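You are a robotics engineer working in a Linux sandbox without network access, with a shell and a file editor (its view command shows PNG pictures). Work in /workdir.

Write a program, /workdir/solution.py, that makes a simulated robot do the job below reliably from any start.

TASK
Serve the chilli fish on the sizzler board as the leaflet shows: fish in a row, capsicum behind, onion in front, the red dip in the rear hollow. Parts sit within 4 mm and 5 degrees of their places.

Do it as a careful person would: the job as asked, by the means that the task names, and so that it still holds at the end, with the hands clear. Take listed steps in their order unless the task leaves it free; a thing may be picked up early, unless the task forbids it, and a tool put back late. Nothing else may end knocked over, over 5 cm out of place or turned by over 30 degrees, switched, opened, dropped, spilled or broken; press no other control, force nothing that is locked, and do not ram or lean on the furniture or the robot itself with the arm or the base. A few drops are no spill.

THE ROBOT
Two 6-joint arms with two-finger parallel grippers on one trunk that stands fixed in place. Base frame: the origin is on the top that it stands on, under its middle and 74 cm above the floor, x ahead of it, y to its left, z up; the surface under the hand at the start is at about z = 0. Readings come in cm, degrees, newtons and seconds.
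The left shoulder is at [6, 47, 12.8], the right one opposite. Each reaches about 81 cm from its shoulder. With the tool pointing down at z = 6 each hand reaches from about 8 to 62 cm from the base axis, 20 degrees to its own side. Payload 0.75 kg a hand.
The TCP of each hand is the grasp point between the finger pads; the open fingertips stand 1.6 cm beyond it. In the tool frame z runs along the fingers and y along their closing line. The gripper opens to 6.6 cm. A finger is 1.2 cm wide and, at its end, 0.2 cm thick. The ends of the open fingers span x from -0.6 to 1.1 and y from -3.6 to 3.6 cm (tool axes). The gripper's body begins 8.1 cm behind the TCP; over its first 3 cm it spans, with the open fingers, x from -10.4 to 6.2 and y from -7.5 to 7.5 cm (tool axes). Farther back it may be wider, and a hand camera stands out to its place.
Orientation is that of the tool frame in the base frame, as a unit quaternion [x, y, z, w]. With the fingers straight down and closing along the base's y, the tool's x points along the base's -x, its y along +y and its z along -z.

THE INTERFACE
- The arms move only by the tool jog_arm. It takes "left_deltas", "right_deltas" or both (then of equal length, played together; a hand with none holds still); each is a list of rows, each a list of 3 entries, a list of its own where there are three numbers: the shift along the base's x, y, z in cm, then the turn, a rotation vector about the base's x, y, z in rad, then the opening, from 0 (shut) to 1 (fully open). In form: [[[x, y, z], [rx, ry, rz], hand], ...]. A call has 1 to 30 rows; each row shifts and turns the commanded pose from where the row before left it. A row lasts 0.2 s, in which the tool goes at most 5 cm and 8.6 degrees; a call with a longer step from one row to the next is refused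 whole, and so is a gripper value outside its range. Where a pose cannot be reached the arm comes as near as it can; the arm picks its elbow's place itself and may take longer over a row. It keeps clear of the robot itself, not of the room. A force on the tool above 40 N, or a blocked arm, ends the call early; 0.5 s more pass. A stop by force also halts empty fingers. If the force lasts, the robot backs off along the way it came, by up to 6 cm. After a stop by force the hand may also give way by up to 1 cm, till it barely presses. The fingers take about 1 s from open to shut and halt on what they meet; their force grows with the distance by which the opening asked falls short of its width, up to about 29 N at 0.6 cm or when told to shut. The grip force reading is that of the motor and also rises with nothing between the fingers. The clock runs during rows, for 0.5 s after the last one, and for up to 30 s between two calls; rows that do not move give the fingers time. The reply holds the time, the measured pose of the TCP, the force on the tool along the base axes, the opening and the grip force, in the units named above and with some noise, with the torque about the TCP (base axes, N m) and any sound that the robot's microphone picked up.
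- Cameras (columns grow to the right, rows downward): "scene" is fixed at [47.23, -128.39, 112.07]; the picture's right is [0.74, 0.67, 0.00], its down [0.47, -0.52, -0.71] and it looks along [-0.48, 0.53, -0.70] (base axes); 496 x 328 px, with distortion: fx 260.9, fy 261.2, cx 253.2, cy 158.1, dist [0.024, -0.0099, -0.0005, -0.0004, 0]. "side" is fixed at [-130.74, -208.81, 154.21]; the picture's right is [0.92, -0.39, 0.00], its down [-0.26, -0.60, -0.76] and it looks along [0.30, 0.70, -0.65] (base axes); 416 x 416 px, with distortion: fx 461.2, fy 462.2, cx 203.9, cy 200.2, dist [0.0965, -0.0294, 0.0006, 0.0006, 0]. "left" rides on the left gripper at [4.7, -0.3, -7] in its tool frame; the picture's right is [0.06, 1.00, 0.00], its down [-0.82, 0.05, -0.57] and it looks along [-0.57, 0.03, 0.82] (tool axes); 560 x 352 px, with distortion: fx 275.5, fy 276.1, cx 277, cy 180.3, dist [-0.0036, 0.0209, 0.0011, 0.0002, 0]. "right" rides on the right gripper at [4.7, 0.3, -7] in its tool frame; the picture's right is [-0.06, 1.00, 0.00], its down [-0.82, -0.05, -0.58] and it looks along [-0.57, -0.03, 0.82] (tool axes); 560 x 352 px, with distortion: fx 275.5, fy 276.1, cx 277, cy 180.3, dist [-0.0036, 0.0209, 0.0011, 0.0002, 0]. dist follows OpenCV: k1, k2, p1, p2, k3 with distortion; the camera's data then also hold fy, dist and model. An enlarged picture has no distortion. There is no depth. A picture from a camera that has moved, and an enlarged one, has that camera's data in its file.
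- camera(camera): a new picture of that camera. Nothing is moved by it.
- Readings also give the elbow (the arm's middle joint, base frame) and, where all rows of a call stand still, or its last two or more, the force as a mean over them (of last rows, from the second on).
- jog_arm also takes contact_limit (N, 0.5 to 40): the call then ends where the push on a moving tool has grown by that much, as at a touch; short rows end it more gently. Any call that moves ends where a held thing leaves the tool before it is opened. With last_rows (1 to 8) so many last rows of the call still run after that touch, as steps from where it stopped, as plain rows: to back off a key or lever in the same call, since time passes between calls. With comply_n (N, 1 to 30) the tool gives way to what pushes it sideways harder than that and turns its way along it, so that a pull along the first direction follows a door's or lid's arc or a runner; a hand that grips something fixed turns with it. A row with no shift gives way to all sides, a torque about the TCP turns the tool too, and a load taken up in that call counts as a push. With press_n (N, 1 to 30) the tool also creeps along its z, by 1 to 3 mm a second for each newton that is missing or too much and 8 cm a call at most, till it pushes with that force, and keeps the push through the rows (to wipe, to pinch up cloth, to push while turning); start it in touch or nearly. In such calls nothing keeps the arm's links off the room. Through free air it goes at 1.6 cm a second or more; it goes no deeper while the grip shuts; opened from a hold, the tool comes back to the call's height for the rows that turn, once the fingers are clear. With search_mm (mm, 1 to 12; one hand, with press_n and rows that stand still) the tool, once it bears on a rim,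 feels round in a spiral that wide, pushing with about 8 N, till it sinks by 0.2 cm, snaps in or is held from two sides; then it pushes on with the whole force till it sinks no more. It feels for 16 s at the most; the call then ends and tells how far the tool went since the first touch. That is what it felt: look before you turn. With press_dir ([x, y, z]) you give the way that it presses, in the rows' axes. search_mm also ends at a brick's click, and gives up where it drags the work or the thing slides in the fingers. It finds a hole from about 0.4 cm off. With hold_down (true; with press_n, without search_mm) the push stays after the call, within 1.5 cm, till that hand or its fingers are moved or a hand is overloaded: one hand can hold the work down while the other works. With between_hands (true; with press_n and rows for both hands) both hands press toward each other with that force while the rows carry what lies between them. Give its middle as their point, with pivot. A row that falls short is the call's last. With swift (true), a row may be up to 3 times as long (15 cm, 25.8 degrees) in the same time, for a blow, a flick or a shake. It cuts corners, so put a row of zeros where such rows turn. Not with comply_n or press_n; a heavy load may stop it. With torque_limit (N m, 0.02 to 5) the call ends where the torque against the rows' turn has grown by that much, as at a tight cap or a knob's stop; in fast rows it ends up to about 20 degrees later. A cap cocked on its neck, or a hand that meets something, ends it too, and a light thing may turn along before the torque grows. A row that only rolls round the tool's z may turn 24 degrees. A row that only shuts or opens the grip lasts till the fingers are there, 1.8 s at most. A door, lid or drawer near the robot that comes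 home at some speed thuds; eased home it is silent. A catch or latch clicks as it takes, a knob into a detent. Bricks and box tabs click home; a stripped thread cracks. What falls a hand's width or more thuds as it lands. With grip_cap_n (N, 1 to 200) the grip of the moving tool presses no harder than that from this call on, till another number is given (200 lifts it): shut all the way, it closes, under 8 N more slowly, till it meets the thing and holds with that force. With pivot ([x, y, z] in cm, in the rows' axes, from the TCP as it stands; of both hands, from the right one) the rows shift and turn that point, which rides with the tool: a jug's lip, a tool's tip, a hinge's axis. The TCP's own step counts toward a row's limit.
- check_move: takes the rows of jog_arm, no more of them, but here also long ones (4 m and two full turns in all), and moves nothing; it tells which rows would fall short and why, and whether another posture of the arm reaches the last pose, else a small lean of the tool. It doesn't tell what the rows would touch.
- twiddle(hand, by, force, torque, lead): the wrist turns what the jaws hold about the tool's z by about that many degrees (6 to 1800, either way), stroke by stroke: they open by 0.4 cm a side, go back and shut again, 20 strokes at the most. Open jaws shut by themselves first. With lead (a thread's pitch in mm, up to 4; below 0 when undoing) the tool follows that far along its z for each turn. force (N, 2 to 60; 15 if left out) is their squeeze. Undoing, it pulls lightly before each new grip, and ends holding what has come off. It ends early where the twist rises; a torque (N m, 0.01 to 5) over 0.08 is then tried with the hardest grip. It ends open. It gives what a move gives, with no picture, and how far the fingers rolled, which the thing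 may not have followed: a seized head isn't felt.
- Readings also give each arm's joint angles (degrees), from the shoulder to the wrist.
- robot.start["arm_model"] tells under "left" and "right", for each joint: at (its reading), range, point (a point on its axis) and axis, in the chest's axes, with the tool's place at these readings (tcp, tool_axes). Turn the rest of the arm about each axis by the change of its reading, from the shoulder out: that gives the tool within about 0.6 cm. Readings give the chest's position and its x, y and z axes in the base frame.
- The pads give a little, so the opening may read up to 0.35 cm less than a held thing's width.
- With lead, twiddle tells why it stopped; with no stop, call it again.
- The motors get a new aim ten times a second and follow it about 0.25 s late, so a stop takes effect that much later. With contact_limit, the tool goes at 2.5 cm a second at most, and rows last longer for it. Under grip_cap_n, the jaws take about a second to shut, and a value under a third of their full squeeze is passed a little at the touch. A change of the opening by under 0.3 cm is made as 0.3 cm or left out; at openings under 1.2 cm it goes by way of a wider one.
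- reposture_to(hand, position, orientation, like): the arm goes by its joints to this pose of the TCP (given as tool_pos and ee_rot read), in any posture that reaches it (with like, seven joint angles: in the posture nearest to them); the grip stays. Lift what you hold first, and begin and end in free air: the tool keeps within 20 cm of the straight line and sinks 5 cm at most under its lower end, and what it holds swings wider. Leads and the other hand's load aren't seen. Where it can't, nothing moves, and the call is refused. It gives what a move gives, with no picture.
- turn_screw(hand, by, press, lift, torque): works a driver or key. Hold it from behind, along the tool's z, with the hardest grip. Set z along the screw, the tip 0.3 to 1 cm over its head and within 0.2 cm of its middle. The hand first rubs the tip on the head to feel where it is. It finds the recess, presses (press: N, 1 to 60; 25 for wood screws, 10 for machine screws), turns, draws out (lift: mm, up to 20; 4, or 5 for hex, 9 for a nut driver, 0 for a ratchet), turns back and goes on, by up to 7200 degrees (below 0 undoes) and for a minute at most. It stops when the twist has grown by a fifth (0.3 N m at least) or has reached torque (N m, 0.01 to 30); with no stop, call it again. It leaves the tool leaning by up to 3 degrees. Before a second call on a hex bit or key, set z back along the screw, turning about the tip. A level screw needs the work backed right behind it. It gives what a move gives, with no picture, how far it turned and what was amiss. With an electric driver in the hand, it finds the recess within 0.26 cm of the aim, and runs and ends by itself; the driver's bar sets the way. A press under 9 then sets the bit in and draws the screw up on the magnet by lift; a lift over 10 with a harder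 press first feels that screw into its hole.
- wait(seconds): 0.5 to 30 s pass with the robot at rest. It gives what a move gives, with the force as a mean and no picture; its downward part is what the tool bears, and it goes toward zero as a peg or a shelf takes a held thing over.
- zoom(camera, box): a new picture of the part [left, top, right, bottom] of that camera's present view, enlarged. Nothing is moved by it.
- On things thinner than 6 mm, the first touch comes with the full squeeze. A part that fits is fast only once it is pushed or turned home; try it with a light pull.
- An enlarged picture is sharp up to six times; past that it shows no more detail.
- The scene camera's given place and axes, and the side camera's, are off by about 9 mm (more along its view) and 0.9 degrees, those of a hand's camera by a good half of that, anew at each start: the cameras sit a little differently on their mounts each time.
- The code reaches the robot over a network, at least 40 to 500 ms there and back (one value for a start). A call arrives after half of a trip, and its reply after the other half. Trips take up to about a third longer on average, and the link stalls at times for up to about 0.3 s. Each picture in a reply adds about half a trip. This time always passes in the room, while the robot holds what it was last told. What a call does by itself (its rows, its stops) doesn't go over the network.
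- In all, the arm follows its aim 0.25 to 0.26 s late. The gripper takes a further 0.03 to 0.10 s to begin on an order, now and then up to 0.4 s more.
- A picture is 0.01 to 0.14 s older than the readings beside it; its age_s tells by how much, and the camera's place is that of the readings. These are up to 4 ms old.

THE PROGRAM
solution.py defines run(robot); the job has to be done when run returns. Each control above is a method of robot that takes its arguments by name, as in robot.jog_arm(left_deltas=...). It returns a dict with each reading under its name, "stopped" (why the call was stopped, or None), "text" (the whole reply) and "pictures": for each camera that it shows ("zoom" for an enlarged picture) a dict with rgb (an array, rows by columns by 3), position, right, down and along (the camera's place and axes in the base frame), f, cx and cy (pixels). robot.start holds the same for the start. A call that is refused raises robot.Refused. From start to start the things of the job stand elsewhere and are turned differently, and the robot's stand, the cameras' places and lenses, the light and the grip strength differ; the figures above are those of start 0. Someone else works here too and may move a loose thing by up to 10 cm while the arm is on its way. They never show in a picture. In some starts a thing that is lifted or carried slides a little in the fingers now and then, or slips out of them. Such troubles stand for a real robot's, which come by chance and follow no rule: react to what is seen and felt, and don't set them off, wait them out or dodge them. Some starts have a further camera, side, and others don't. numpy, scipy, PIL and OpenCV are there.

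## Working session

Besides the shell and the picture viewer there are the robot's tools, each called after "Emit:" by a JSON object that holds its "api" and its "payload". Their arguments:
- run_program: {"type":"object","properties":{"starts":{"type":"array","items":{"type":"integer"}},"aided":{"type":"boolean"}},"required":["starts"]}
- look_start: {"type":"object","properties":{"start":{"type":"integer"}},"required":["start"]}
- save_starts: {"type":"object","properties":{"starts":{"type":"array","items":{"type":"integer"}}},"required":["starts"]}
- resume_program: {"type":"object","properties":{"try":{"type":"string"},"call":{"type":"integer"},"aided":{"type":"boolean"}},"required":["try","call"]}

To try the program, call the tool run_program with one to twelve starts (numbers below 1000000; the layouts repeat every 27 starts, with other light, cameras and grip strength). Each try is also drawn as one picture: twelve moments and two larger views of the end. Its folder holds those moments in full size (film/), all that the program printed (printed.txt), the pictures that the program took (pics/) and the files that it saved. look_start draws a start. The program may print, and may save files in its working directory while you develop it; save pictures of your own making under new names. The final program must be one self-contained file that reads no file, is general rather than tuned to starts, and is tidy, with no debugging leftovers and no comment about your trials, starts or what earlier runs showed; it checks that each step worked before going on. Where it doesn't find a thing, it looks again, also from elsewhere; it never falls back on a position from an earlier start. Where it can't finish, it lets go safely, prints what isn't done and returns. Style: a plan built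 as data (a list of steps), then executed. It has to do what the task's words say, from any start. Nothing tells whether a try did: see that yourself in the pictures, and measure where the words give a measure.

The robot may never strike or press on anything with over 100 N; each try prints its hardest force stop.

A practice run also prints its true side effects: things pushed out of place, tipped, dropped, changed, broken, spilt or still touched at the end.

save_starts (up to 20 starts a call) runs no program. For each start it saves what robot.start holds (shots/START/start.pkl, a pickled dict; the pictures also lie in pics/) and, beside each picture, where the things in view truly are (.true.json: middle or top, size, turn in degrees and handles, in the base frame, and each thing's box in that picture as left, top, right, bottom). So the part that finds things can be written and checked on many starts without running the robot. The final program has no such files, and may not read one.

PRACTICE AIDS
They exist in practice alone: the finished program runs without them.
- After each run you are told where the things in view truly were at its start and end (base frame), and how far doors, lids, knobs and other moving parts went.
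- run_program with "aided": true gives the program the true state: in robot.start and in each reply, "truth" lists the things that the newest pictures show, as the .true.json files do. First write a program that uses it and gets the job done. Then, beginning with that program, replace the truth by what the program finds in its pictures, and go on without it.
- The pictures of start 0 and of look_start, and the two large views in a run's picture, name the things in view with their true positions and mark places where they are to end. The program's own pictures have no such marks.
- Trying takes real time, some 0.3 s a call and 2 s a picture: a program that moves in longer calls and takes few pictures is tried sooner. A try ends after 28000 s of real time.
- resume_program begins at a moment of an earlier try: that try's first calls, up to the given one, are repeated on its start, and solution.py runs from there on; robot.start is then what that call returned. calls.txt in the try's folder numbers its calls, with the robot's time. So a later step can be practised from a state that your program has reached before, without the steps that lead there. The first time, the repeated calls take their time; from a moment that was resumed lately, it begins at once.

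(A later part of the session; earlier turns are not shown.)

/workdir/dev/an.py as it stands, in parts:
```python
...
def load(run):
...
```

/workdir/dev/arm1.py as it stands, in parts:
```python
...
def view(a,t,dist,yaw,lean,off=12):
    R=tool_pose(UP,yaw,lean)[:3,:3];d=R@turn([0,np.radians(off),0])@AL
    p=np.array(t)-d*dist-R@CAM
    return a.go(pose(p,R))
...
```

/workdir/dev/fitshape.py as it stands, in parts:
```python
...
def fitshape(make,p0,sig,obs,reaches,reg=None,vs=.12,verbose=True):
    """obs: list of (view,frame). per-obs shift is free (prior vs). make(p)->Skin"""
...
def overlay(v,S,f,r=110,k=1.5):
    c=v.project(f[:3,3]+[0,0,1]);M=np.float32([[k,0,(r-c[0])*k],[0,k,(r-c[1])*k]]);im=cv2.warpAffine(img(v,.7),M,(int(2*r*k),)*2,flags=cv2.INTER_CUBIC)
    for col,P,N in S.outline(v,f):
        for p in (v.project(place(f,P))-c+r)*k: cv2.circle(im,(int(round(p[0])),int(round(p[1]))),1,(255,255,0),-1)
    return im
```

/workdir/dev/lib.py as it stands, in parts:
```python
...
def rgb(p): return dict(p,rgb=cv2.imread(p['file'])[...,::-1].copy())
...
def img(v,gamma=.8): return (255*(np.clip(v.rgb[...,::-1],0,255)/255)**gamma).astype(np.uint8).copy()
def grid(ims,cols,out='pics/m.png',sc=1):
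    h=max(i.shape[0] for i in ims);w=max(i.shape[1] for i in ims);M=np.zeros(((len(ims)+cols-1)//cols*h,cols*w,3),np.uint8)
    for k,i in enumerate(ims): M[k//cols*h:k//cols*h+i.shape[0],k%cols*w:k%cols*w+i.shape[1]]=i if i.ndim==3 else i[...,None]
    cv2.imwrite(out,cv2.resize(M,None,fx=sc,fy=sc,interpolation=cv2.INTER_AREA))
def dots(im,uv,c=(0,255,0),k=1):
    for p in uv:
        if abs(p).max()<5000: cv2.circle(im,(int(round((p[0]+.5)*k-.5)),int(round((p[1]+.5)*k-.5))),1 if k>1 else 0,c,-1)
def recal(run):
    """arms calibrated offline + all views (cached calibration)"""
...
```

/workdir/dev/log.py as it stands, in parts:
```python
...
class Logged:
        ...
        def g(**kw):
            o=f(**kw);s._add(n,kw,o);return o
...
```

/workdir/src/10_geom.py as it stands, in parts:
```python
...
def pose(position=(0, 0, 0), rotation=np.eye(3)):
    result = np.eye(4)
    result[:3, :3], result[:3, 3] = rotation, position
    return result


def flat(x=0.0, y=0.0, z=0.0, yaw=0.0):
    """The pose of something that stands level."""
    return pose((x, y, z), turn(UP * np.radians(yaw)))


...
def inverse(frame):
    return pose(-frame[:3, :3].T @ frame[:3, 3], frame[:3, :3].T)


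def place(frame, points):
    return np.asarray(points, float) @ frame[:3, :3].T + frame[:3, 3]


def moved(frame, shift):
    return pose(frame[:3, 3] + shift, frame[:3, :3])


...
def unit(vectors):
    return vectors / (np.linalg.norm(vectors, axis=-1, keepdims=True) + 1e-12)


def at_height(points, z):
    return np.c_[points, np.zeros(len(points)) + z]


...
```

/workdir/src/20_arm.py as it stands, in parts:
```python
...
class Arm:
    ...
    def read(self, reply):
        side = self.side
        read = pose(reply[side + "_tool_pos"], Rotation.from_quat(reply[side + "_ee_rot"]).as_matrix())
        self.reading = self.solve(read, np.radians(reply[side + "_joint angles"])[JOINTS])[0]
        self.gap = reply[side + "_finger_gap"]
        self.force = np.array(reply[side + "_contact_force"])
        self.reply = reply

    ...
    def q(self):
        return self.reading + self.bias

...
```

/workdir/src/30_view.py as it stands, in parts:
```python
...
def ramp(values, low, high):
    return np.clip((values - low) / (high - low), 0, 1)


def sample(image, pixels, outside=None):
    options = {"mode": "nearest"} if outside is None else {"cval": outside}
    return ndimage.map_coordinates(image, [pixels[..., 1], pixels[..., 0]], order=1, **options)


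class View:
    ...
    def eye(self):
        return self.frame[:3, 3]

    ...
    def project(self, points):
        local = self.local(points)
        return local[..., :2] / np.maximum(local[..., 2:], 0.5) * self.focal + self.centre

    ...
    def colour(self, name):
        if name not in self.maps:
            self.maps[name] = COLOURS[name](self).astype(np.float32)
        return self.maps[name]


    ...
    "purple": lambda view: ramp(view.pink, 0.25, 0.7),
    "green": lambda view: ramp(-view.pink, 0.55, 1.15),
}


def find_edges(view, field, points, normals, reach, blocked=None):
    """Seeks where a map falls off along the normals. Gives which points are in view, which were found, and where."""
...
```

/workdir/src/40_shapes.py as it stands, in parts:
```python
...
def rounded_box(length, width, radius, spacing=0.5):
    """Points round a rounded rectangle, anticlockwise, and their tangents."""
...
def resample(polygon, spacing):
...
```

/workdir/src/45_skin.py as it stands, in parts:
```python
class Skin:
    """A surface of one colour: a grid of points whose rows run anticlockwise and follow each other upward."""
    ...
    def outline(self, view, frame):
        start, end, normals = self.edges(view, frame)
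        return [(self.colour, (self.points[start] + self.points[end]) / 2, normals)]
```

View /workdir/pics/m.png

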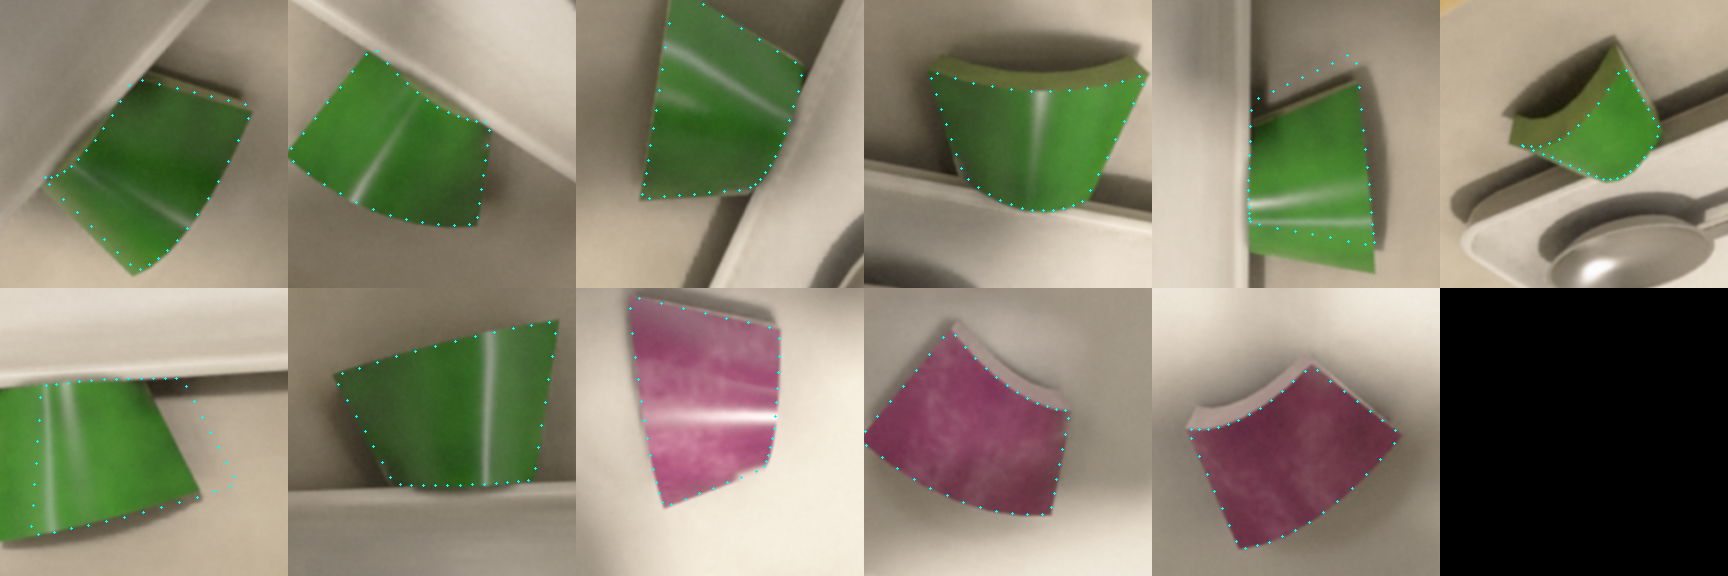

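```bash
cd /workdir; cat > dev/b4.py <<'E'
from fitshape import *
log,arms,V,b=recal('runs/009_start25')
NL,NA=8,32
lat=np.radians([-50,-28,-10,6,22,38,54,72]);ang=np.arange(NA)*2*np.pi/NA
def fish(p):
    r=p[:NL*NA].reshape(NL,NA)
    d=np.stack([np.cos(lat)[:,None]*np.cos(ang),np.cos(lat)[:,None]*np.sin(ang),np.sin(lat)[:,None]+0*ang],-1)
    G=d*r[...,None]*[2.3,1.55,1.22];G=np.concatenate([G,np.tile([0,0,1.22*p[-1]],(1,NA,1))],0)+[0,0,1.22]
    return Skin(np.concatenate([G,G[:,:1]],1),'red')
if __name__=='__main__':
    d=np.stack([np.cos(lat)[:,None]*np.cos(ang),np.cos(lat)[:,None]*np.sin(ang),np.sin(lat)[:,None]+0*ang],-1)
    p0=np.r_[((abs(d)**2.8).sum(-1)**(-1/2.8)).ravel()*.96,.98]
    I=np.arange(NL*NA).reshape(NL,NA);rows=[]
    for A,B in((I,np.roll(I,1,1)),(I[1:],I[:-1]),(I[-1],np.full(NA,NL*NA))):
        for i,j in zip(A.ravel(),B.ravel()): r=np.zeros(len(p0));r[i]=1;r[j]=-1;rows.append(r)
    reg=np.array(rows)/.035
    f=flat(27.4,-24,.4,-64);obs=[(v,f) for v in V if v.tag=='fish'];obs=obs[:18]+obs[20:]
    for v,_ in obs: v.maps['red']=cv2.morphologyEx(v.colour('red'),cv2.MORPH_CLOSE,cv2.getStructuringElement(2,(11,11)))
    # first only the shift
    S0=fish(p0);q,off=fitshape(lambda q:Skin(fish(p0).points.reshape(NL+1,NA+1,3)+q,'red'),[0,0,0],1,obs,[.6,.6,.5,.4,.3],vs=.1)
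    print(q,off.std(0));f=f@pose([q[0],q[1],0]);obs=[(v,moved(f,o)) for (v,_),o in zip(obs,off)]
    p,off=fitshape(fish,p0,.15,obs,[.4,.3,.3,.25,.2,.2,.15,.15,.12,.12,.1,.1],reg,vs=.1)
    S=fish(p);print(S.points.min(0),S.points.max(0),off.mean(0),off.std(0));np.save('dev/fish.npy',p)
    grid([overlay(v,S,moved(f,o),130,1) for (v,f),o in zip(obs,off)],6)
E
time python3 dev/b4.py
```

```text
0.6 803 med 0.302 rms 0.332 | 0.6 886 med 0.143 rms 0.205 | 0.5 885 med 0.112 rms 0.170 | 0.4 874 med 0.105 rms 0.155 | 0.3 844 med 0.095 rms 0.135 | 
[-0.249 -0.385 -0.397] [0.2   0.155 0.25 ]
0.4 838 med 0.148 rms 0.195 | 0.3 916 med 0.055 rms 0.107 | 0.3 934 med 0.039 rms 0.094 | 0.25 959 med 0.037 rms 0.078 | 0.2 946 med 0.034 rms 0.069 | 0.2 947 med 0.032 rms 0.068 | 0.15 927 med 0.031 rms 0.060 | 0.15 914 med 0.029 rms 0.059 | 0.12 885 med 0.028 rms 0.054 | 0.12 871 med 0.028 rms 0.056 | 0.1 846 med 0.026 rms 0.050 | 0.1 832 med 0.028 rms 0.052 | 
[-2.214 -1.439  0.121] [2.226 1.493 2.389] [-0.003 -0.026 -0.096] [0.093 0.104 0.08 ]
real	0m3.722s
user	0m4.083s
sys	0m0.666s
```

View /workdir/pics/m.png

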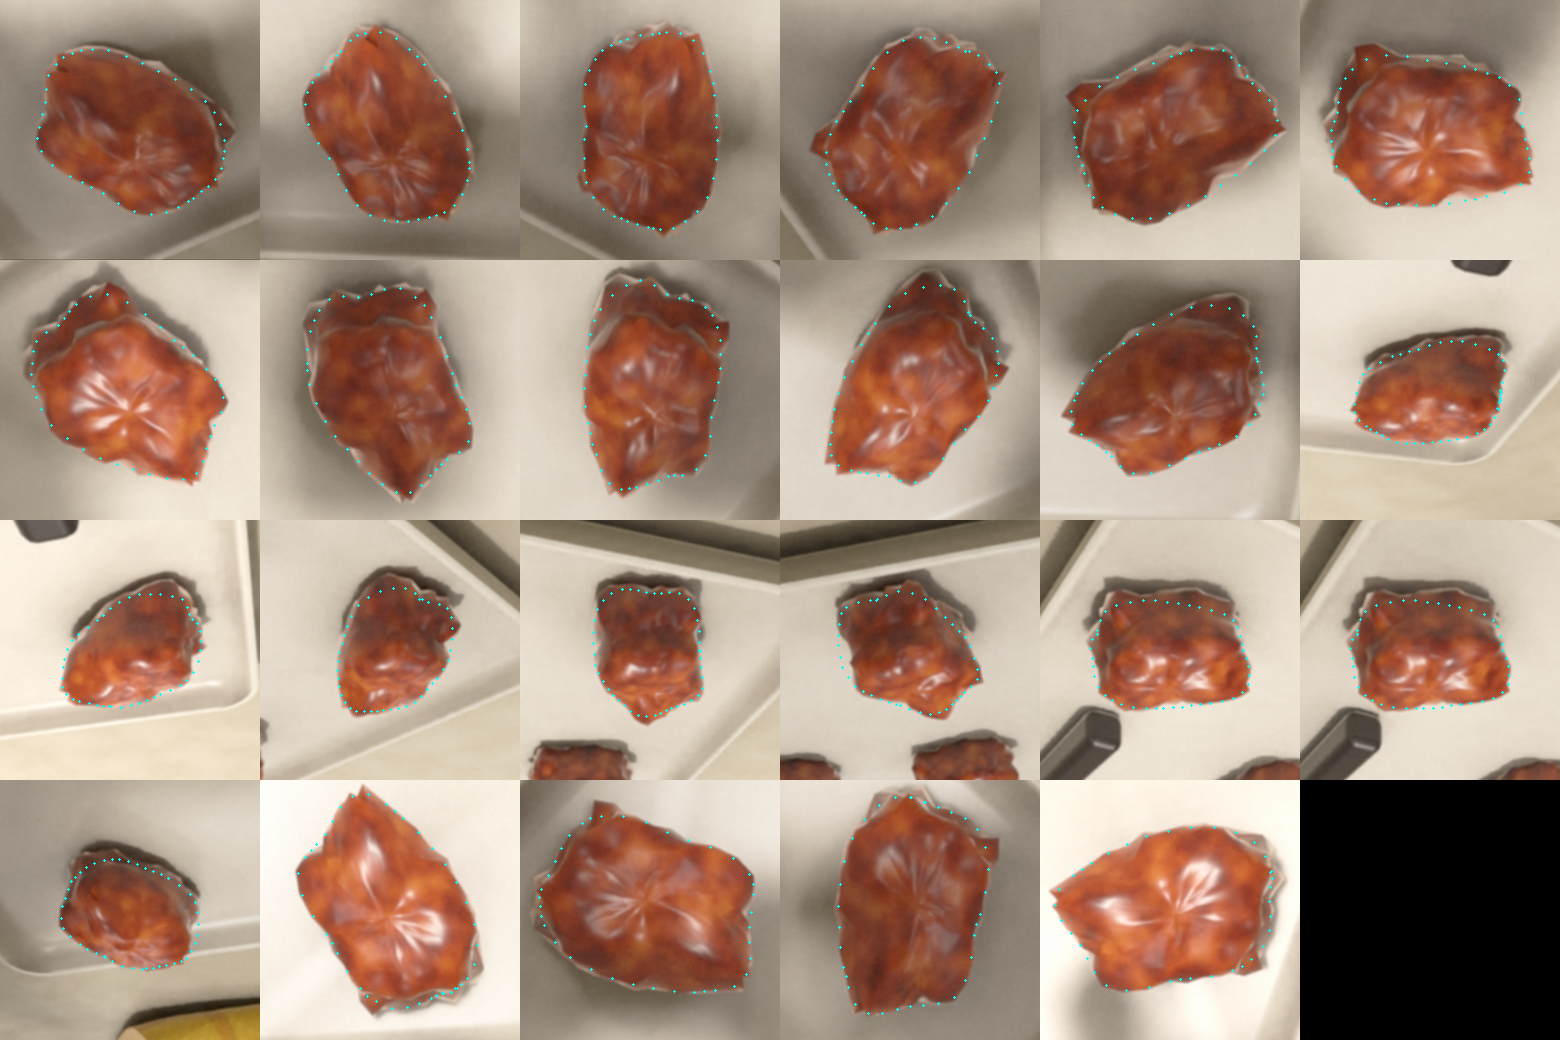

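```bash
cd /workdir; cat > dev/b4.py <<'E'
from fitshape import *
NA=40
lat=np.radians([-42,-28,-12,4,19,33,48,66]);NL=len(lat);ang=np.arange(NA)*2*np.pi/NA
d=np.stack([np.cos(lat)[:,None]*np.cos(ang),np.cos(lat)[:,None]*np.sin(ang),np.sin(lat)[:,None]+0*ang],-1)
def fish(p):
    r=p[:NL*NA].reshape(NL,NA)
    G=d*r[...,None]*[2.3,1.55,1.22];G=np.concatenate([G,np.tile([0,0,1.22*p[-1]],(1,NA,1))],0)+[0,0,1.22]
    return Skin(np.concatenate([G,G[:,:1]],1),'red')
if __name__=='__main__':
    log,arms,V,b=recal('runs/009_start25')
    ez=np.where(d[...,2]<0,8,3.2);rxy=(abs(d[...,:2])**3.2).sum(-1)**(1/3.2)/.92
    p0=np.r_[((rxy**ez+abs(d[...,2])**ez)**(-1/ez)).ravel(),.98]
    I=np.arange(NL*NA).reshape(NL,NA);rows=[]
    for A,B in((I,np.roll(I,1,1)),(I[1:],I[:-1]),(I[-1],np.full(NA,NL*NA))):
        for i,j in zip(A.ravel(),B.ravel()): r=np.zeros(len(p0));r[i]=1;r[j]=-1;rows.append(r)
    reg=np.array(rows)/.07
    f=flat(27.4,-24,.4,-64);obs=[(v,f) for v in V if v.tag=='fish'];obs=obs[:18]+obs[20:]
    for v,_ in obs: v.maps['red']=cv2.morphologyEx(v.colour('red'),cv2.MORPH_CLOSE,cv2.getStructuringElement(2,(13,13)))
    q,off=fitshape(lambda q:Skin(fish(p0).points.reshape(NL+1,NA+1,3)+q,'red'),[0,0,0],1,obs,[.6,.6,.5,.4,.3],vs=.05)
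    print(q,off.std(0));f=f@pose([q[0],q[1],q[2]]);obs=[(v,moved(f,o)) for (v,_),o in zip(obs,off)]
    p,off=fitshape(fish,p0,.2,obs,[.5,.5,.4,.4,.4,.3,.3,.3,.3,.25,.25,.25,.2,.2,.2,.2,.15,.15],reg,vs=.07)
    S=fish(p);print(S.points.min(0),S.points.max(0),off.mean(0),off.std(0));np.save('dev/fish.npy',p)
    grid([overlay(v,S,moved(f,o),130,1) for (v,f),o in zip(obs,off)],6)
E
time python3 dev/b4.py
```

```text
0.6 1024 med 0.308 rms 0.333 | 0.6 1125 med 0.141 rms 0.216 | 0.5 1128 med 0.110 rms 0.167 | 0.4 1119 med 0.104 rms 0.149 | 0.3 1080 med 0.098 rms 0.131 | 
[-0.265 -0.348 -0.228] [0.183 0.143 0.137]
0.5 1123 med 0.106 rms 0.158 | 0.5 1234 med 0.046 rms 0.101 | 0.4 1262 med 0.029 rms 0.081 | 0.4 1233 med 0.026 rms 0.068 | 0.4 1238 med 0.024 rms 0.067 | 0.3 1217 med 0.022 rms 0.058 | 0.3 1235 med 0.021 rms 0.059 | 0.3 1211 med 0.020 rms 0.057 | 0.3 1223 med 0.021 rms 0.057 | 0.25 1228 med 0.020 rms 0.053 | 0.25 1216 med 0.020 rms 0.053 | 0.25 1198 med 0.019 rms 0.052 | 0.2 1201 med 0.019 rms 0.049 | 0.2 1195 med 0.019 rms 0.049 | 0.2 1203 med 0.019 rms 0.049 | 0.2 1196 med 0.019 rms 0.048 | 0.15 1202 med 0.019 rms 0.044 | 0.15 1196 med 0.018 rms 0.044 | 
[-2.338 -1.628  0.095] [2.168 1.473 2.45 ] [ 0.001 -0.023  0.017] [0.067 0.073 0.04 ]
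real	0m4.546s
user	0m5.509s
sys	0m0.715s
```

View /workdir/pics/m.png

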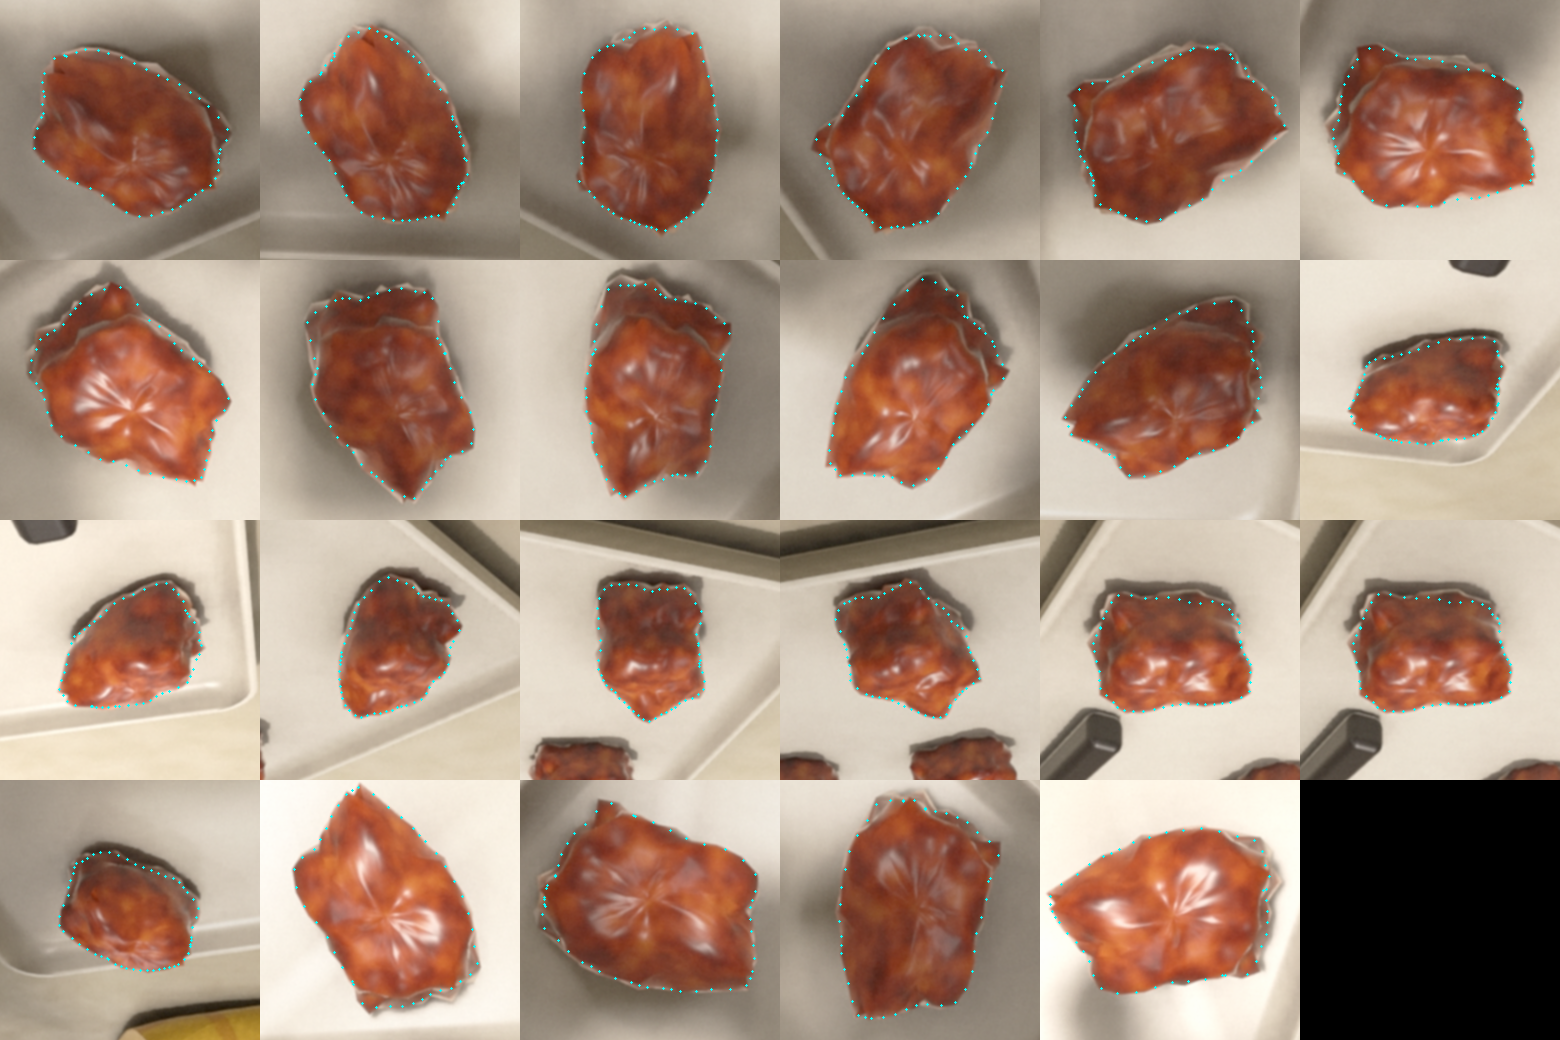

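```bash
cd /workdir; cat > dev/b5.py <<'E'
from fitshape import *
from b4 import fish,NL,NA
p=np.load('dev/fish.npy');F=fish(p);lo,hi=F.points.min(0),F.points.max(0);c=(lo+hi)/2;print(c)
FP=F.points-[c[0],c[1],0]
lf=cv2.imread('pics/leaflet.png');f=cv2.GaussianBlur(lf.astype(np.float32),(0,0),1)
B,G,R=np.log(f+8).transpose(2,0,1);pink=R-G+.6*(B-G)
def render(P,faces,x,y,yaw):
    Q=place(flat(x,y,0,yaw),P);uv=np.c_[(Q[:,0]+19)*40,(12-Q[:,1])*40];m=np.zeros(lf.shape[:2],np.uint8)
    for q in np.int32(np.round(uv*16))[faces]: cv2.fillConvexPoly(m,q,1,shift=4)
    return m
from scipy.optimize import minimize
cab=(pink<-.12)&(pink>-.6)&(f[...,1]>75)
notcab=cv2.GaussianBlur((~cab).astype(np.float32),(0,0),1.5)
im=(255*(lf/255)**.6).astype(np.uint8)
for k in(-1,0,1):
    x0=-4.5+4.1*k;roi=np.zeros(lf.shape[:2],bool);roi[272:480,int((x0+17.1)*40):int((x0+20.9)*40)]=1
    for yaw in(90,-90):
        def cost(q):
            m=cv2.GaussianBlur(cv2.dilate(render(FP,F.faces,q[0],q[1],q[2]*20),np.ones((3,3),np.uint8)).astype(np.float32),(0,0),1.5);return ((m-notcab)[roi]**2).sum()
        r=minimize(cost,[x0,2.6,yaw/20],method='Nelder-Mead',options=dict(initial_simplex=np.array([x0,2.6,yaw/20])+np.r_[np.zeros((1,3)),np.eye(3)*.15],xatol=.005,fatol=1))
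        print(k,r.x*[1,1,20]-[x0,2.6,0],r.fun)
        if (k,yaw) in((0,90),(1,-90)): cv2.drawContours(im,cv2.findContours(render(FP,F.faces,*r.x*[1,1,20]),0,1)[0],-1,(255,255,0),1)
C=np.array([[-1.23,-.93,0],[1.21,-1.23,0],[1.905,1.23,0],[-1.905,.99,0]])
for x,y in((-9,6.7),(0,6.7),(-9,-1.5),(0,-1.5)): cv2.drawContours(im,cv2.findContours(render(C,[[0,1,2,3]],x,y,0),0,1)[0],-1,(255,255,0),1)
cv2.imwrite('pics/m.png',cv2.resize(im[130:620,280:880],None,fx=2,fy=2))
E
time python3 dev/b5.py
```

```text
[-0.085 -0.077  1.272]
-1 [-0.022 -0.051 89.821] 436.5118408203125
-1 [ -0.114   0.193 -86.708] 2343.9892578125
0 [-0.009 -0.054 89.59 ] 203.74978637695312
0 [ -0.115   0.186 -88.665] 2250.50439453125
1 [ 0.02  -0.056 89.412] 245.870361328125
1 [ -0.076   0.163 -87.834] 2263.333984375
real	0m4.652s
user	0m4.603s
sys	0m0.176s
```

View /workdir/pics/m.png

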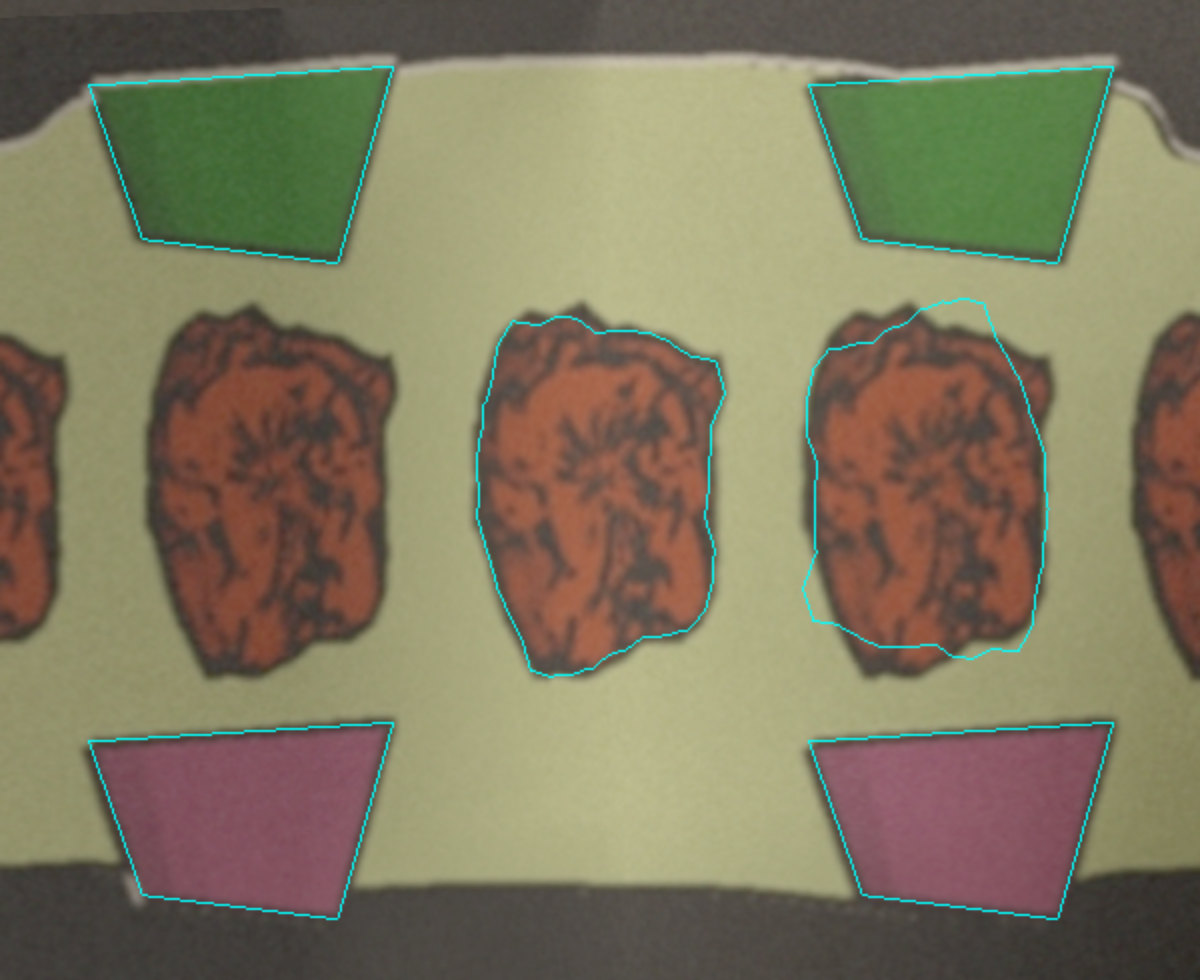

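```bash
cd /workdir; python3 - <<'E'
s=open('src/30_view.py').read()
s=s.replace('''    "green": lambda view: ramp(-view.pink, 0.55, 1.15),
''','''    "green": lambda view: ramp(-view.pink, 0.55, 1.15),
    "chilli": lambda view: ramp(view.pink, 0.5, 1.2),
    "lime": lambda view: ramp(-view.pink, 0.0, 0.3),
    "leaf": lambda view: ramp(view.rgb[..., 1], 0, 200) * 1.5 * ramp(-view.pink, -0.15, 0.0),
''')
open('src/30_view.py','w').write(s)
E
cat > dev/b6.py <<'E'
from fitshape import *
log,arms,V,b=recal('runs/009_start25')
def lathe(prof,col,n=40):
    a=np.linspace(0,2*np.pi,n+1);return Skin(np.array([np.c_[r*np.cos(a),r*np.sin(a),z+0*a] for r,z in prof]),col)
ims=[]
f=flat(28.7,43.4,.4);obs=[(v,f) for v in V if v.tag=='lime']
mk=lambda p:Skin(lathe([(p[0],0),(p[1],.6),(p[2],1.3),(p[3],2.1),(0,2.1)],'lime').points.reshape(5,41,3)+p[4:7],'lime')
p,off=fitshape(mk,[1.4,1.7,1.9,2,0,0,0],[.3]*4+[.5,.5,.3],obs,[.6,.5,.4,.3,.2,.15,.1],vs=.07);print('lime',p,off)
ims+=[overlay(v,mk(p),moved(f,o),150,1) for (v,f),o in zip(obs,off)]
for tag,col,f in(('soy','dark',flat(38,43.3,.4)),('chilli','chilli',flat(47,43.3,.4))):
    obs=[(v,f) for v in V if v.tag==tag]
    mk=lambda p:Skin(lathe([(p[0],0),(0,0)],col).points.reshape(2,41,3)+p[1:4],col)
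    p,off=fitshape(mk,[2.35,.3,0,2.2],[.3,.5,.5,.6],obs,[.6,.5,.4,.3,.2,.15,.1],vs=.07);print(tag,p,off)
    ims+=[overlay(v,mk(p),moved(f,o),150,1) for (v,f),o in zip(obs,off)]
grid(ims,6)
for tag in('lime','soy','chilli'):
    for v in [v for v in V if v.tag==tag][:3]:
        c=v.project(np.array({'lime':[28.7,43.4,2.5],'soy':[38,43.3,2.6],'chilli':[47,43.3,2.6]}[tag])).astype(int);print(tag,v.rgb[c[1]+20,c[0]+30],v.pink[c[1]+20,c[0]+30],v.rgb[c[1],c[0]-150],v.pink[c[1],c[0]-150])
E
python3 dev/b6.py
```

```text
0.6 168 med 0.226 rms 0.256 | 0.5 176 med 0.079 rms 0.143 | 0.4 170 med 0.043 rms 0.084 | 0.3 171 med 0.024 rms 0.059 | 0.2 172 med 0.026 rms 0.054 | 0.15 172 med 0.026 rms 0.048 | 0.1 171 med 0.014 rms 0.032 | 
lime [ 1.316  1.724  1.924  2.044  0.249 -0.28   0.011] [[-0.07   0.036  0.085]
 [ 0.006  0.025 -0.083]
 [ 0.041  0.007  0.01 ]
 [ 0.027 -0.073 -0.011]]
0.6 102 med 0.272 rms 0.296 | 0.5 112 med 0.084 rms 0.183 | 0.4 112 med 0.031 rms 0.146 | 0.3 111 med 0.027 rms 0.110 | 0.2 107 med 0.030 rms 0.086 | 0.15 101 med 0.019 rms 0.063 | 0.1 96 med 0.016 rms 0.048 | 
soy [ 2.38   0.299 -0.449  2.969] [[-0.022  0.048  0.005]
 [-0.012 -0.064 -0.058]
 [ 0.034  0.007  0.064]]
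0.6 142 med 0.244 rms 0.312 | 0.5 152 med 0.081 rms 0.152 | 0.4 147 med 0.023 rms 0.079 | 0.3 142 med 0.018 rms 0.051 | 0.2 140 med 0.015 rms 0.041 | 0.15 139 med 0.014 rms 0.037 | 0.1 137 med 0.014 rms 0.030 | 
chilli [ 2.438  0.272 -0.418  2.402] [[-0.02   0.018  0.056]
 [-0.002 -0.03  -0.033]
 [ 0.049 -0.037 -0.012]
 [-0.028  0.041 -0.008]]
lime [101.431 107.731  26.655] -0.7794742 [44.907 45.594 38.677] -0.095806554
lime [196.15  199.877 131.343] -0.25809926 [144.984 147.322 141.443] -0.03832712
lime [182.935 189.076 137.896] -0.212078 [21.903 22.064 20.011] -0.04782319
soy [59.183 40.454 34.814] 0.25254074 [146.833 146.568 139.496] -0.026392462
soy [15.42   7.837  3.706] 0.20986795 [46.903 45.229 37.55 ] -0.062511064
soy [44.589 24.08  16.66 ] 0.3364697 [19.048 19.46  18.221] -0.042837337
chilli [183.077  38.685  15.039] 0.98553693 [169.972 168.719 159.084] -0.026572134
chilli [80.705 13.734  4.562] 1.0774678 [54.076 52.295 44.86 ] -0.049844503
chilli [76.131 11.437  2.121] 1.0736738 [52.773 52.277 46.967] -0.047144033
```

View /workdir/pics/m.png

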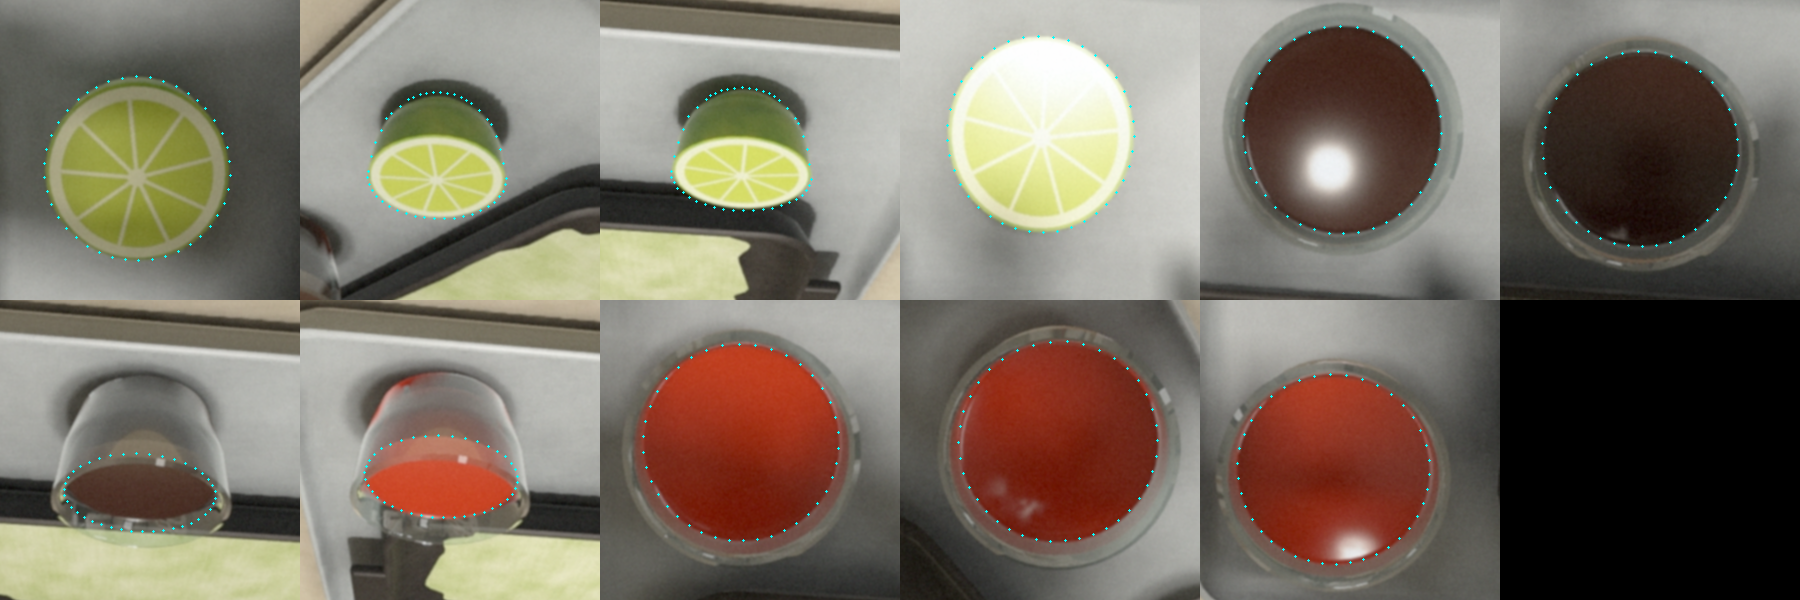

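```bash
cd /workdir; cat > dev/b7.py <<'E'
from fitshape import *
log,arms,V,b=recal('runs/009_start25')
D=[v for v in V if v.tag=='dish']
f=flat(37.3,54.8,.4,0)
s=40;v=D[8];x,y=np.meshgrid(np.arange(-13,13,1/s),np.arange(-8,8,1/s))
m=sample(v.colour('leaf'),v.project(place(f,np.stack([x,y,0*x+.45],-1))))>.75
m&=(abs(x)<11)&(abs(y)<6.2)
c=max(cv2.findContours(m.astype(np.uint8),0,1)[0],key=len)[:,0]/s-[13,8]
c=ndimage.gaussian_filter1d(c,2,axis=0,mode='wrap')
poly=cv2.approxPolyDP(np.float32(c),.035,True)[:,0];print(len(poly),cv2.contourArea(poly,True))
if cv2.contourArea(poly,True)<0: poly=poly[::-1]
class Leaf(Skin):
    def __init__(s,P): s.points=P;s.colour='leaf'
    def edges(s,v,f):
        a=np.arange(len(s.points));b=np.roll(a,-1);px=v.project(place(f,s.points));return a,b,unit((px[b]-px[a])@[[0,1],[-1,0]])
P0=resample(poly,.3)[0]
mk=lambda p:Leaf(np.c_[P0*p[0]+p[1:3],np.zeros(len(P0))+p[3]])
obs=[(v,f) for v in D[:1]+D[4:]]
p,off=fitshape(mk,[1,0,0,.45],[.05,.3,.3,.5],obs,[.6,.5,.4,.3,.2,.15,.1],vs=.1);print(p*10,off.std(0))
poly=poly*p[0]+p[1:3]
# register to the leaflet
lf=cv2.imread('pics/leaflet.png');g=cv2.GaussianBlur(lf.astype(np.float32),(0,0),1);B,G,R=np.log(g+8).transpose(2,0,1);pink=R-G+.6*(B-G)
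cab=ramp(G-B,.2,.4)*ramp(g[...,1],30,70)*(pink>-.6)*(pink<0)
P,T=resample(poly,.15);N=np.c_[T[:,1],-T[:,0]];q=np.array([-.4,0,0,1.])
from scipy.optimize import least_squares
def tf(q,P): return place(flat(-4.5+q[0],2.6+q[1],0,q[2]),at_height(P*q[3],0))[:,:2]
px=lambda X:np.stack([(X[...,0]+19)*40,(12-X[...,1])*40],-1)
for it in range(6):
    st=np.arange(-.4,.4,.01)*(1 if it<3 else .5);X=tf(q,P);L=sample(cab,px(X[:,None]+st[:,None]*N[:,None]));fall=-np.gradient(ndimage.gaussian_filter1d(L,2,axis=1),axis=1);k=fall.argmax(1)
    ok=(L[:,:5].mean(1)>.6)&(L[:,-5:].mean(1)<.2)&(abs(sample(pink,px(X+.25*N)))<.15);Y=X+st[k,None]*N
    r=least_squares(lambda q:((tf(q[:4],P)-Y)*N).sum(1)[ok]-q[4],np.r_[q,0.03],loss='cauchy',f_scale=.03);q=r.x[:4];print(ok.sum(),r.x*100,np.median(abs(r.fun)))
poly=tf(q,poly)-[-4.5,2.6];np.save('dev/leaf.npy',poly);print(np.round(poly*100).astype(int).tolist())
im=(255*(lf/255)**.6).astype(np.uint8);dots(im,px(resample(poly,.15)[0]+[-4.5,2.6]),(0,0,255));cv2.imwrite('pics/m.png',im[60:690,30:1130])
E
python3 dev/b7.py
```

```text
69 -183.4630793248747
0.6 1338 med 0.103 rms 0.154 | 0.5 1337 med 0.015 rms 0.021 | 0.4 1337 med 0.014 rms 0.021 | 0.3 1337 med 0.014 rms 0.021 | 0.2 1337 med 0.014 rms 0.021 | 0.15 1337 med 0.014 rms 0.021 | 0.1 1337 med 0.014 rms 0.021 | 
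[9.953 0.323 1.183 4.162] [0.074 0.092 0.02 ]
148 [-28.74   27.994 102.587  99.535   7.886] 0.014248941306394633
210 [-30.356  28.073 102.893  99.206   5.805] 0.01340841320476762
210 [-30.25   28.063 101.302  99.228   5.986] 0.01084107651640584
217 [-30.023  28.144 102.26   99.192   5.933] 0.013681113189368425
216 [-30.061  28.127 102.32   99.215   6.062] 0.014042871429410936
216 [-30.068  28.102 102.301  99.19    5.892] 0.014955944789310265
[[921, -284], [908, -215], [910, -190], [932, -116], [966, 82], [978, 169], [976, 203], [951, 242], [884, 301], [877, 320], [874, 369], [862, 391], [840, 404], [731, 424], [710, 443], [685, 486], [641, 505], [604, 508], [520, 501], [461, 503], [312, 529], [159, 539], [-174, 536], [-290, 521], [-428, 490], [-494, 488], [-596, 496], [-633, 493], [-662, 483], [-706, 447], [-725, 437], [-853, 423], [-878, 414], [-892, 395], [-894, 372], [-887, 336], [-887, 303], [-934, 241], [-948, 196], [-886, -126], [-882, -170], [-891, -208], [-919, -270], [-924, -304], [-904, -338], [-838, -379], [-830, -394], [-821, -443], [-796, -466], [-749, -474], [-628, -468], [-591, -474], [-514, -505], [-459, -513], [-151, -493], [175, -500], [403, -527], [484, -528], [541, -516], [622, -482], [725, -475], [769, -465], [791, -444], [798, -419], [798, -387], [805, -373], [827, -359], [893, -335], [920, -306]]
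```

View /workdir/pics/m.png

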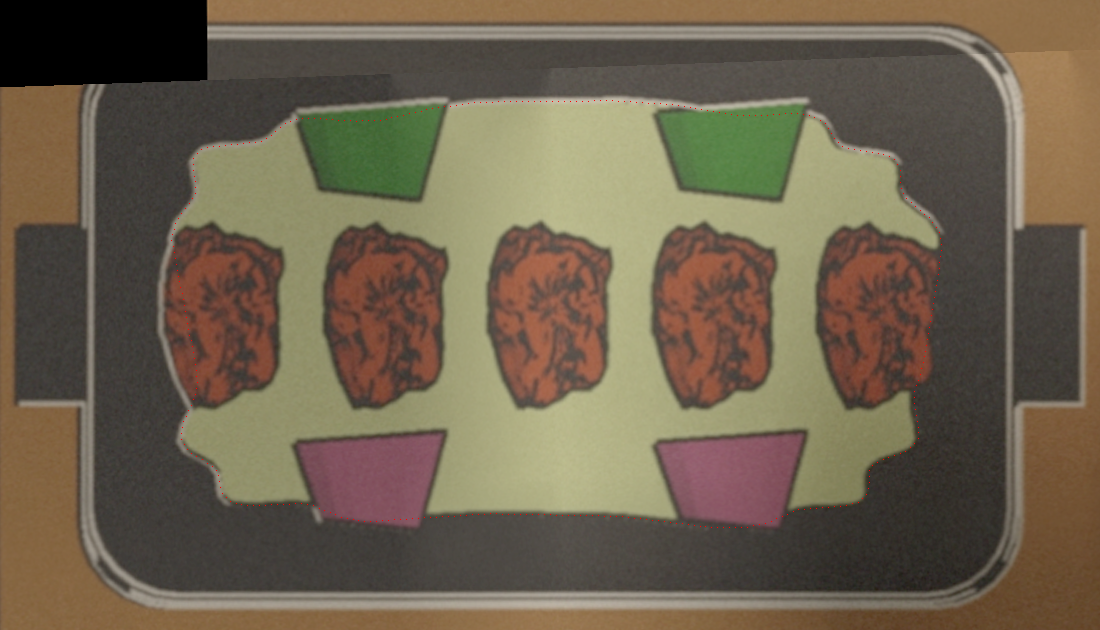

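```bash
cd /workdir; cat > dev/b8.py <<'E'
from fitshape import *
log,arms,V,b=recal('runs/009_start25')
def bar(p):
    x0,x1,w,z0,z1,dy,tp=p
    ring,_=rounded_box(x1-x0,w,.25,.45);ring=ring+[(x0+x1)/2,0]
    return ring
def handle(p):
    x0,x1,w,z0,z1,dy=p
    u=np.r_[np.linspace(-1,1,17),np.ones(3),np.linspace(1,-1,17),-np.ones(4)];t=np.r_[-np.ones(17),[-.5,0,.5],np.ones(17),[.5,0,-.5,-1]]
    rows=[np.c_[(x0+x1)/2+u*((x1-x0)/2-i),dy+t*max(w/2-i,0),z+0*u] for i,z in((.08,z0),(0,z0+.2),(0,z1-.2),(.15,z1),(w/2,z1))]
    return Skin(np.array(rows),'dark')
f=flat(42,-23.3,.4,180);obs=[(v,f) for v in V if v.tag=='spoon']
p,off=fitshape(handle,[.8,9.7,1.5,.1,1.1,0],[.5,.5,.2,.4,.4,.3],obs,[.6,.5,.4,.3,.2,.15,.1],vs=.07);print(p,off.std(0))
ims=[]
for (v,f),o in zip(obs,off):
    im=img(v,.6);dots(im,v.project(place(moved(f,o),handle(p).outline(v,moved(f,o))[0][1])),(0,0,255));ims.append(im)
class Dip(Skin):
    def __init__(s,p,col):
        a=np.arange(49)*2*np.pi/48;s.p=p;s.colour=col
        s.points=np.vstack([np.c_[r*np.cos(a)+p[4],r*np.sin(a)+p[5],z+0*a] for r,z in(p[:2],p[2:4])])
    def edges(s,v,f):
        e=place(inverse(f),v.eye);P=s.points;other=np.repeat([s.p[2:4],s.p[:2]],49,0)
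        hit=P+(e-P)*((other[:,1]-P[:,2])/(e[2]-P[:,2]))[:,None];ok=np.hypot(*(hit[:,:2]-s.p[4:6]).T)<other[:,0]
        a=np.nonzero(ok&(np.arange(98)%49<48))[0];px=v.project(place(f,P));return a,a+1,unit((px[a+1]-px[a])@[[0,1],[-1,0]])
for v in V: v.maps['chilli']=ramp(v.pink,.55,1.0)
for tag,col,f in(('soy','dark',flat(38,43.3,.4)),('chilli','chilli',flat(47,43.3,.4))):
    obs=[(v,f) for v in V if v.tag==tag];mk=lambda p:Dip(p,col)
    p,off=fitshape(mk,[2.44,2.4,2.7,3.4,.3,-.4],[.2,.3,.2,.05,.3,.3],obs,[.4,.3,.2,.15,.1,.1],vs=.07);print(tag,p,off.std(0))
    ims+=[np.hstack([overlay(v,mk(p),moved(f,o),140,1) for (v,f),o in list(zip(obs,off))[k:k+2]]) for k in((1,) if tag=='soy' else (0,))]
grid(ims,3)
E
python3 dev/b8.py
```

```text
0.6 217 med 0.207 rms 0.257 | 0.5 228 med 0.024 rms 0.089 | 0.4 227 med 0.027 rms 0.067 | 0.3 224 med 0.027 rms 0.052 | 0.2 224 med 0.027 rms 0.053 | 0.15 220 med 0.024 rms 0.050 | 0.1 218 med 0.021 rms 0.041 | 
[1.119 9.744 1.292 0.027 1.495 0.234] [0.073 0.03  0.036]
0.4 130 med 0.071 rms 0.109 | 0.3 127 med 0.022 rms 0.084 | 0.2 122 med 0.018 rms 0.063 | 0.15 119 med 0.015 rms 0.055 | 0.1 112 med 0.012 rms 0.037 | 0.1 112 med 0.009 rms 0.036 | 
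soy [ 2.432  2.53   2.788  3.39   0.246 -0.389] [0.027 0.012 0.035]
0.4 182 med 0.050 rms 0.068 | 0.3 181 med 0.014 rms 0.041 | 0.2 182 med 0.015 rms 0.038 | 0.15 181 med 0.014 rms 0.035 | 0.1 182 med 0.014 rms 0.031 | 0.1 182 med 0.012 rms 0.030 | 
chilli [ 2.425  2.462  2.601  3.375  0.275 -0.433] [0.041 0.034 0.018]
```

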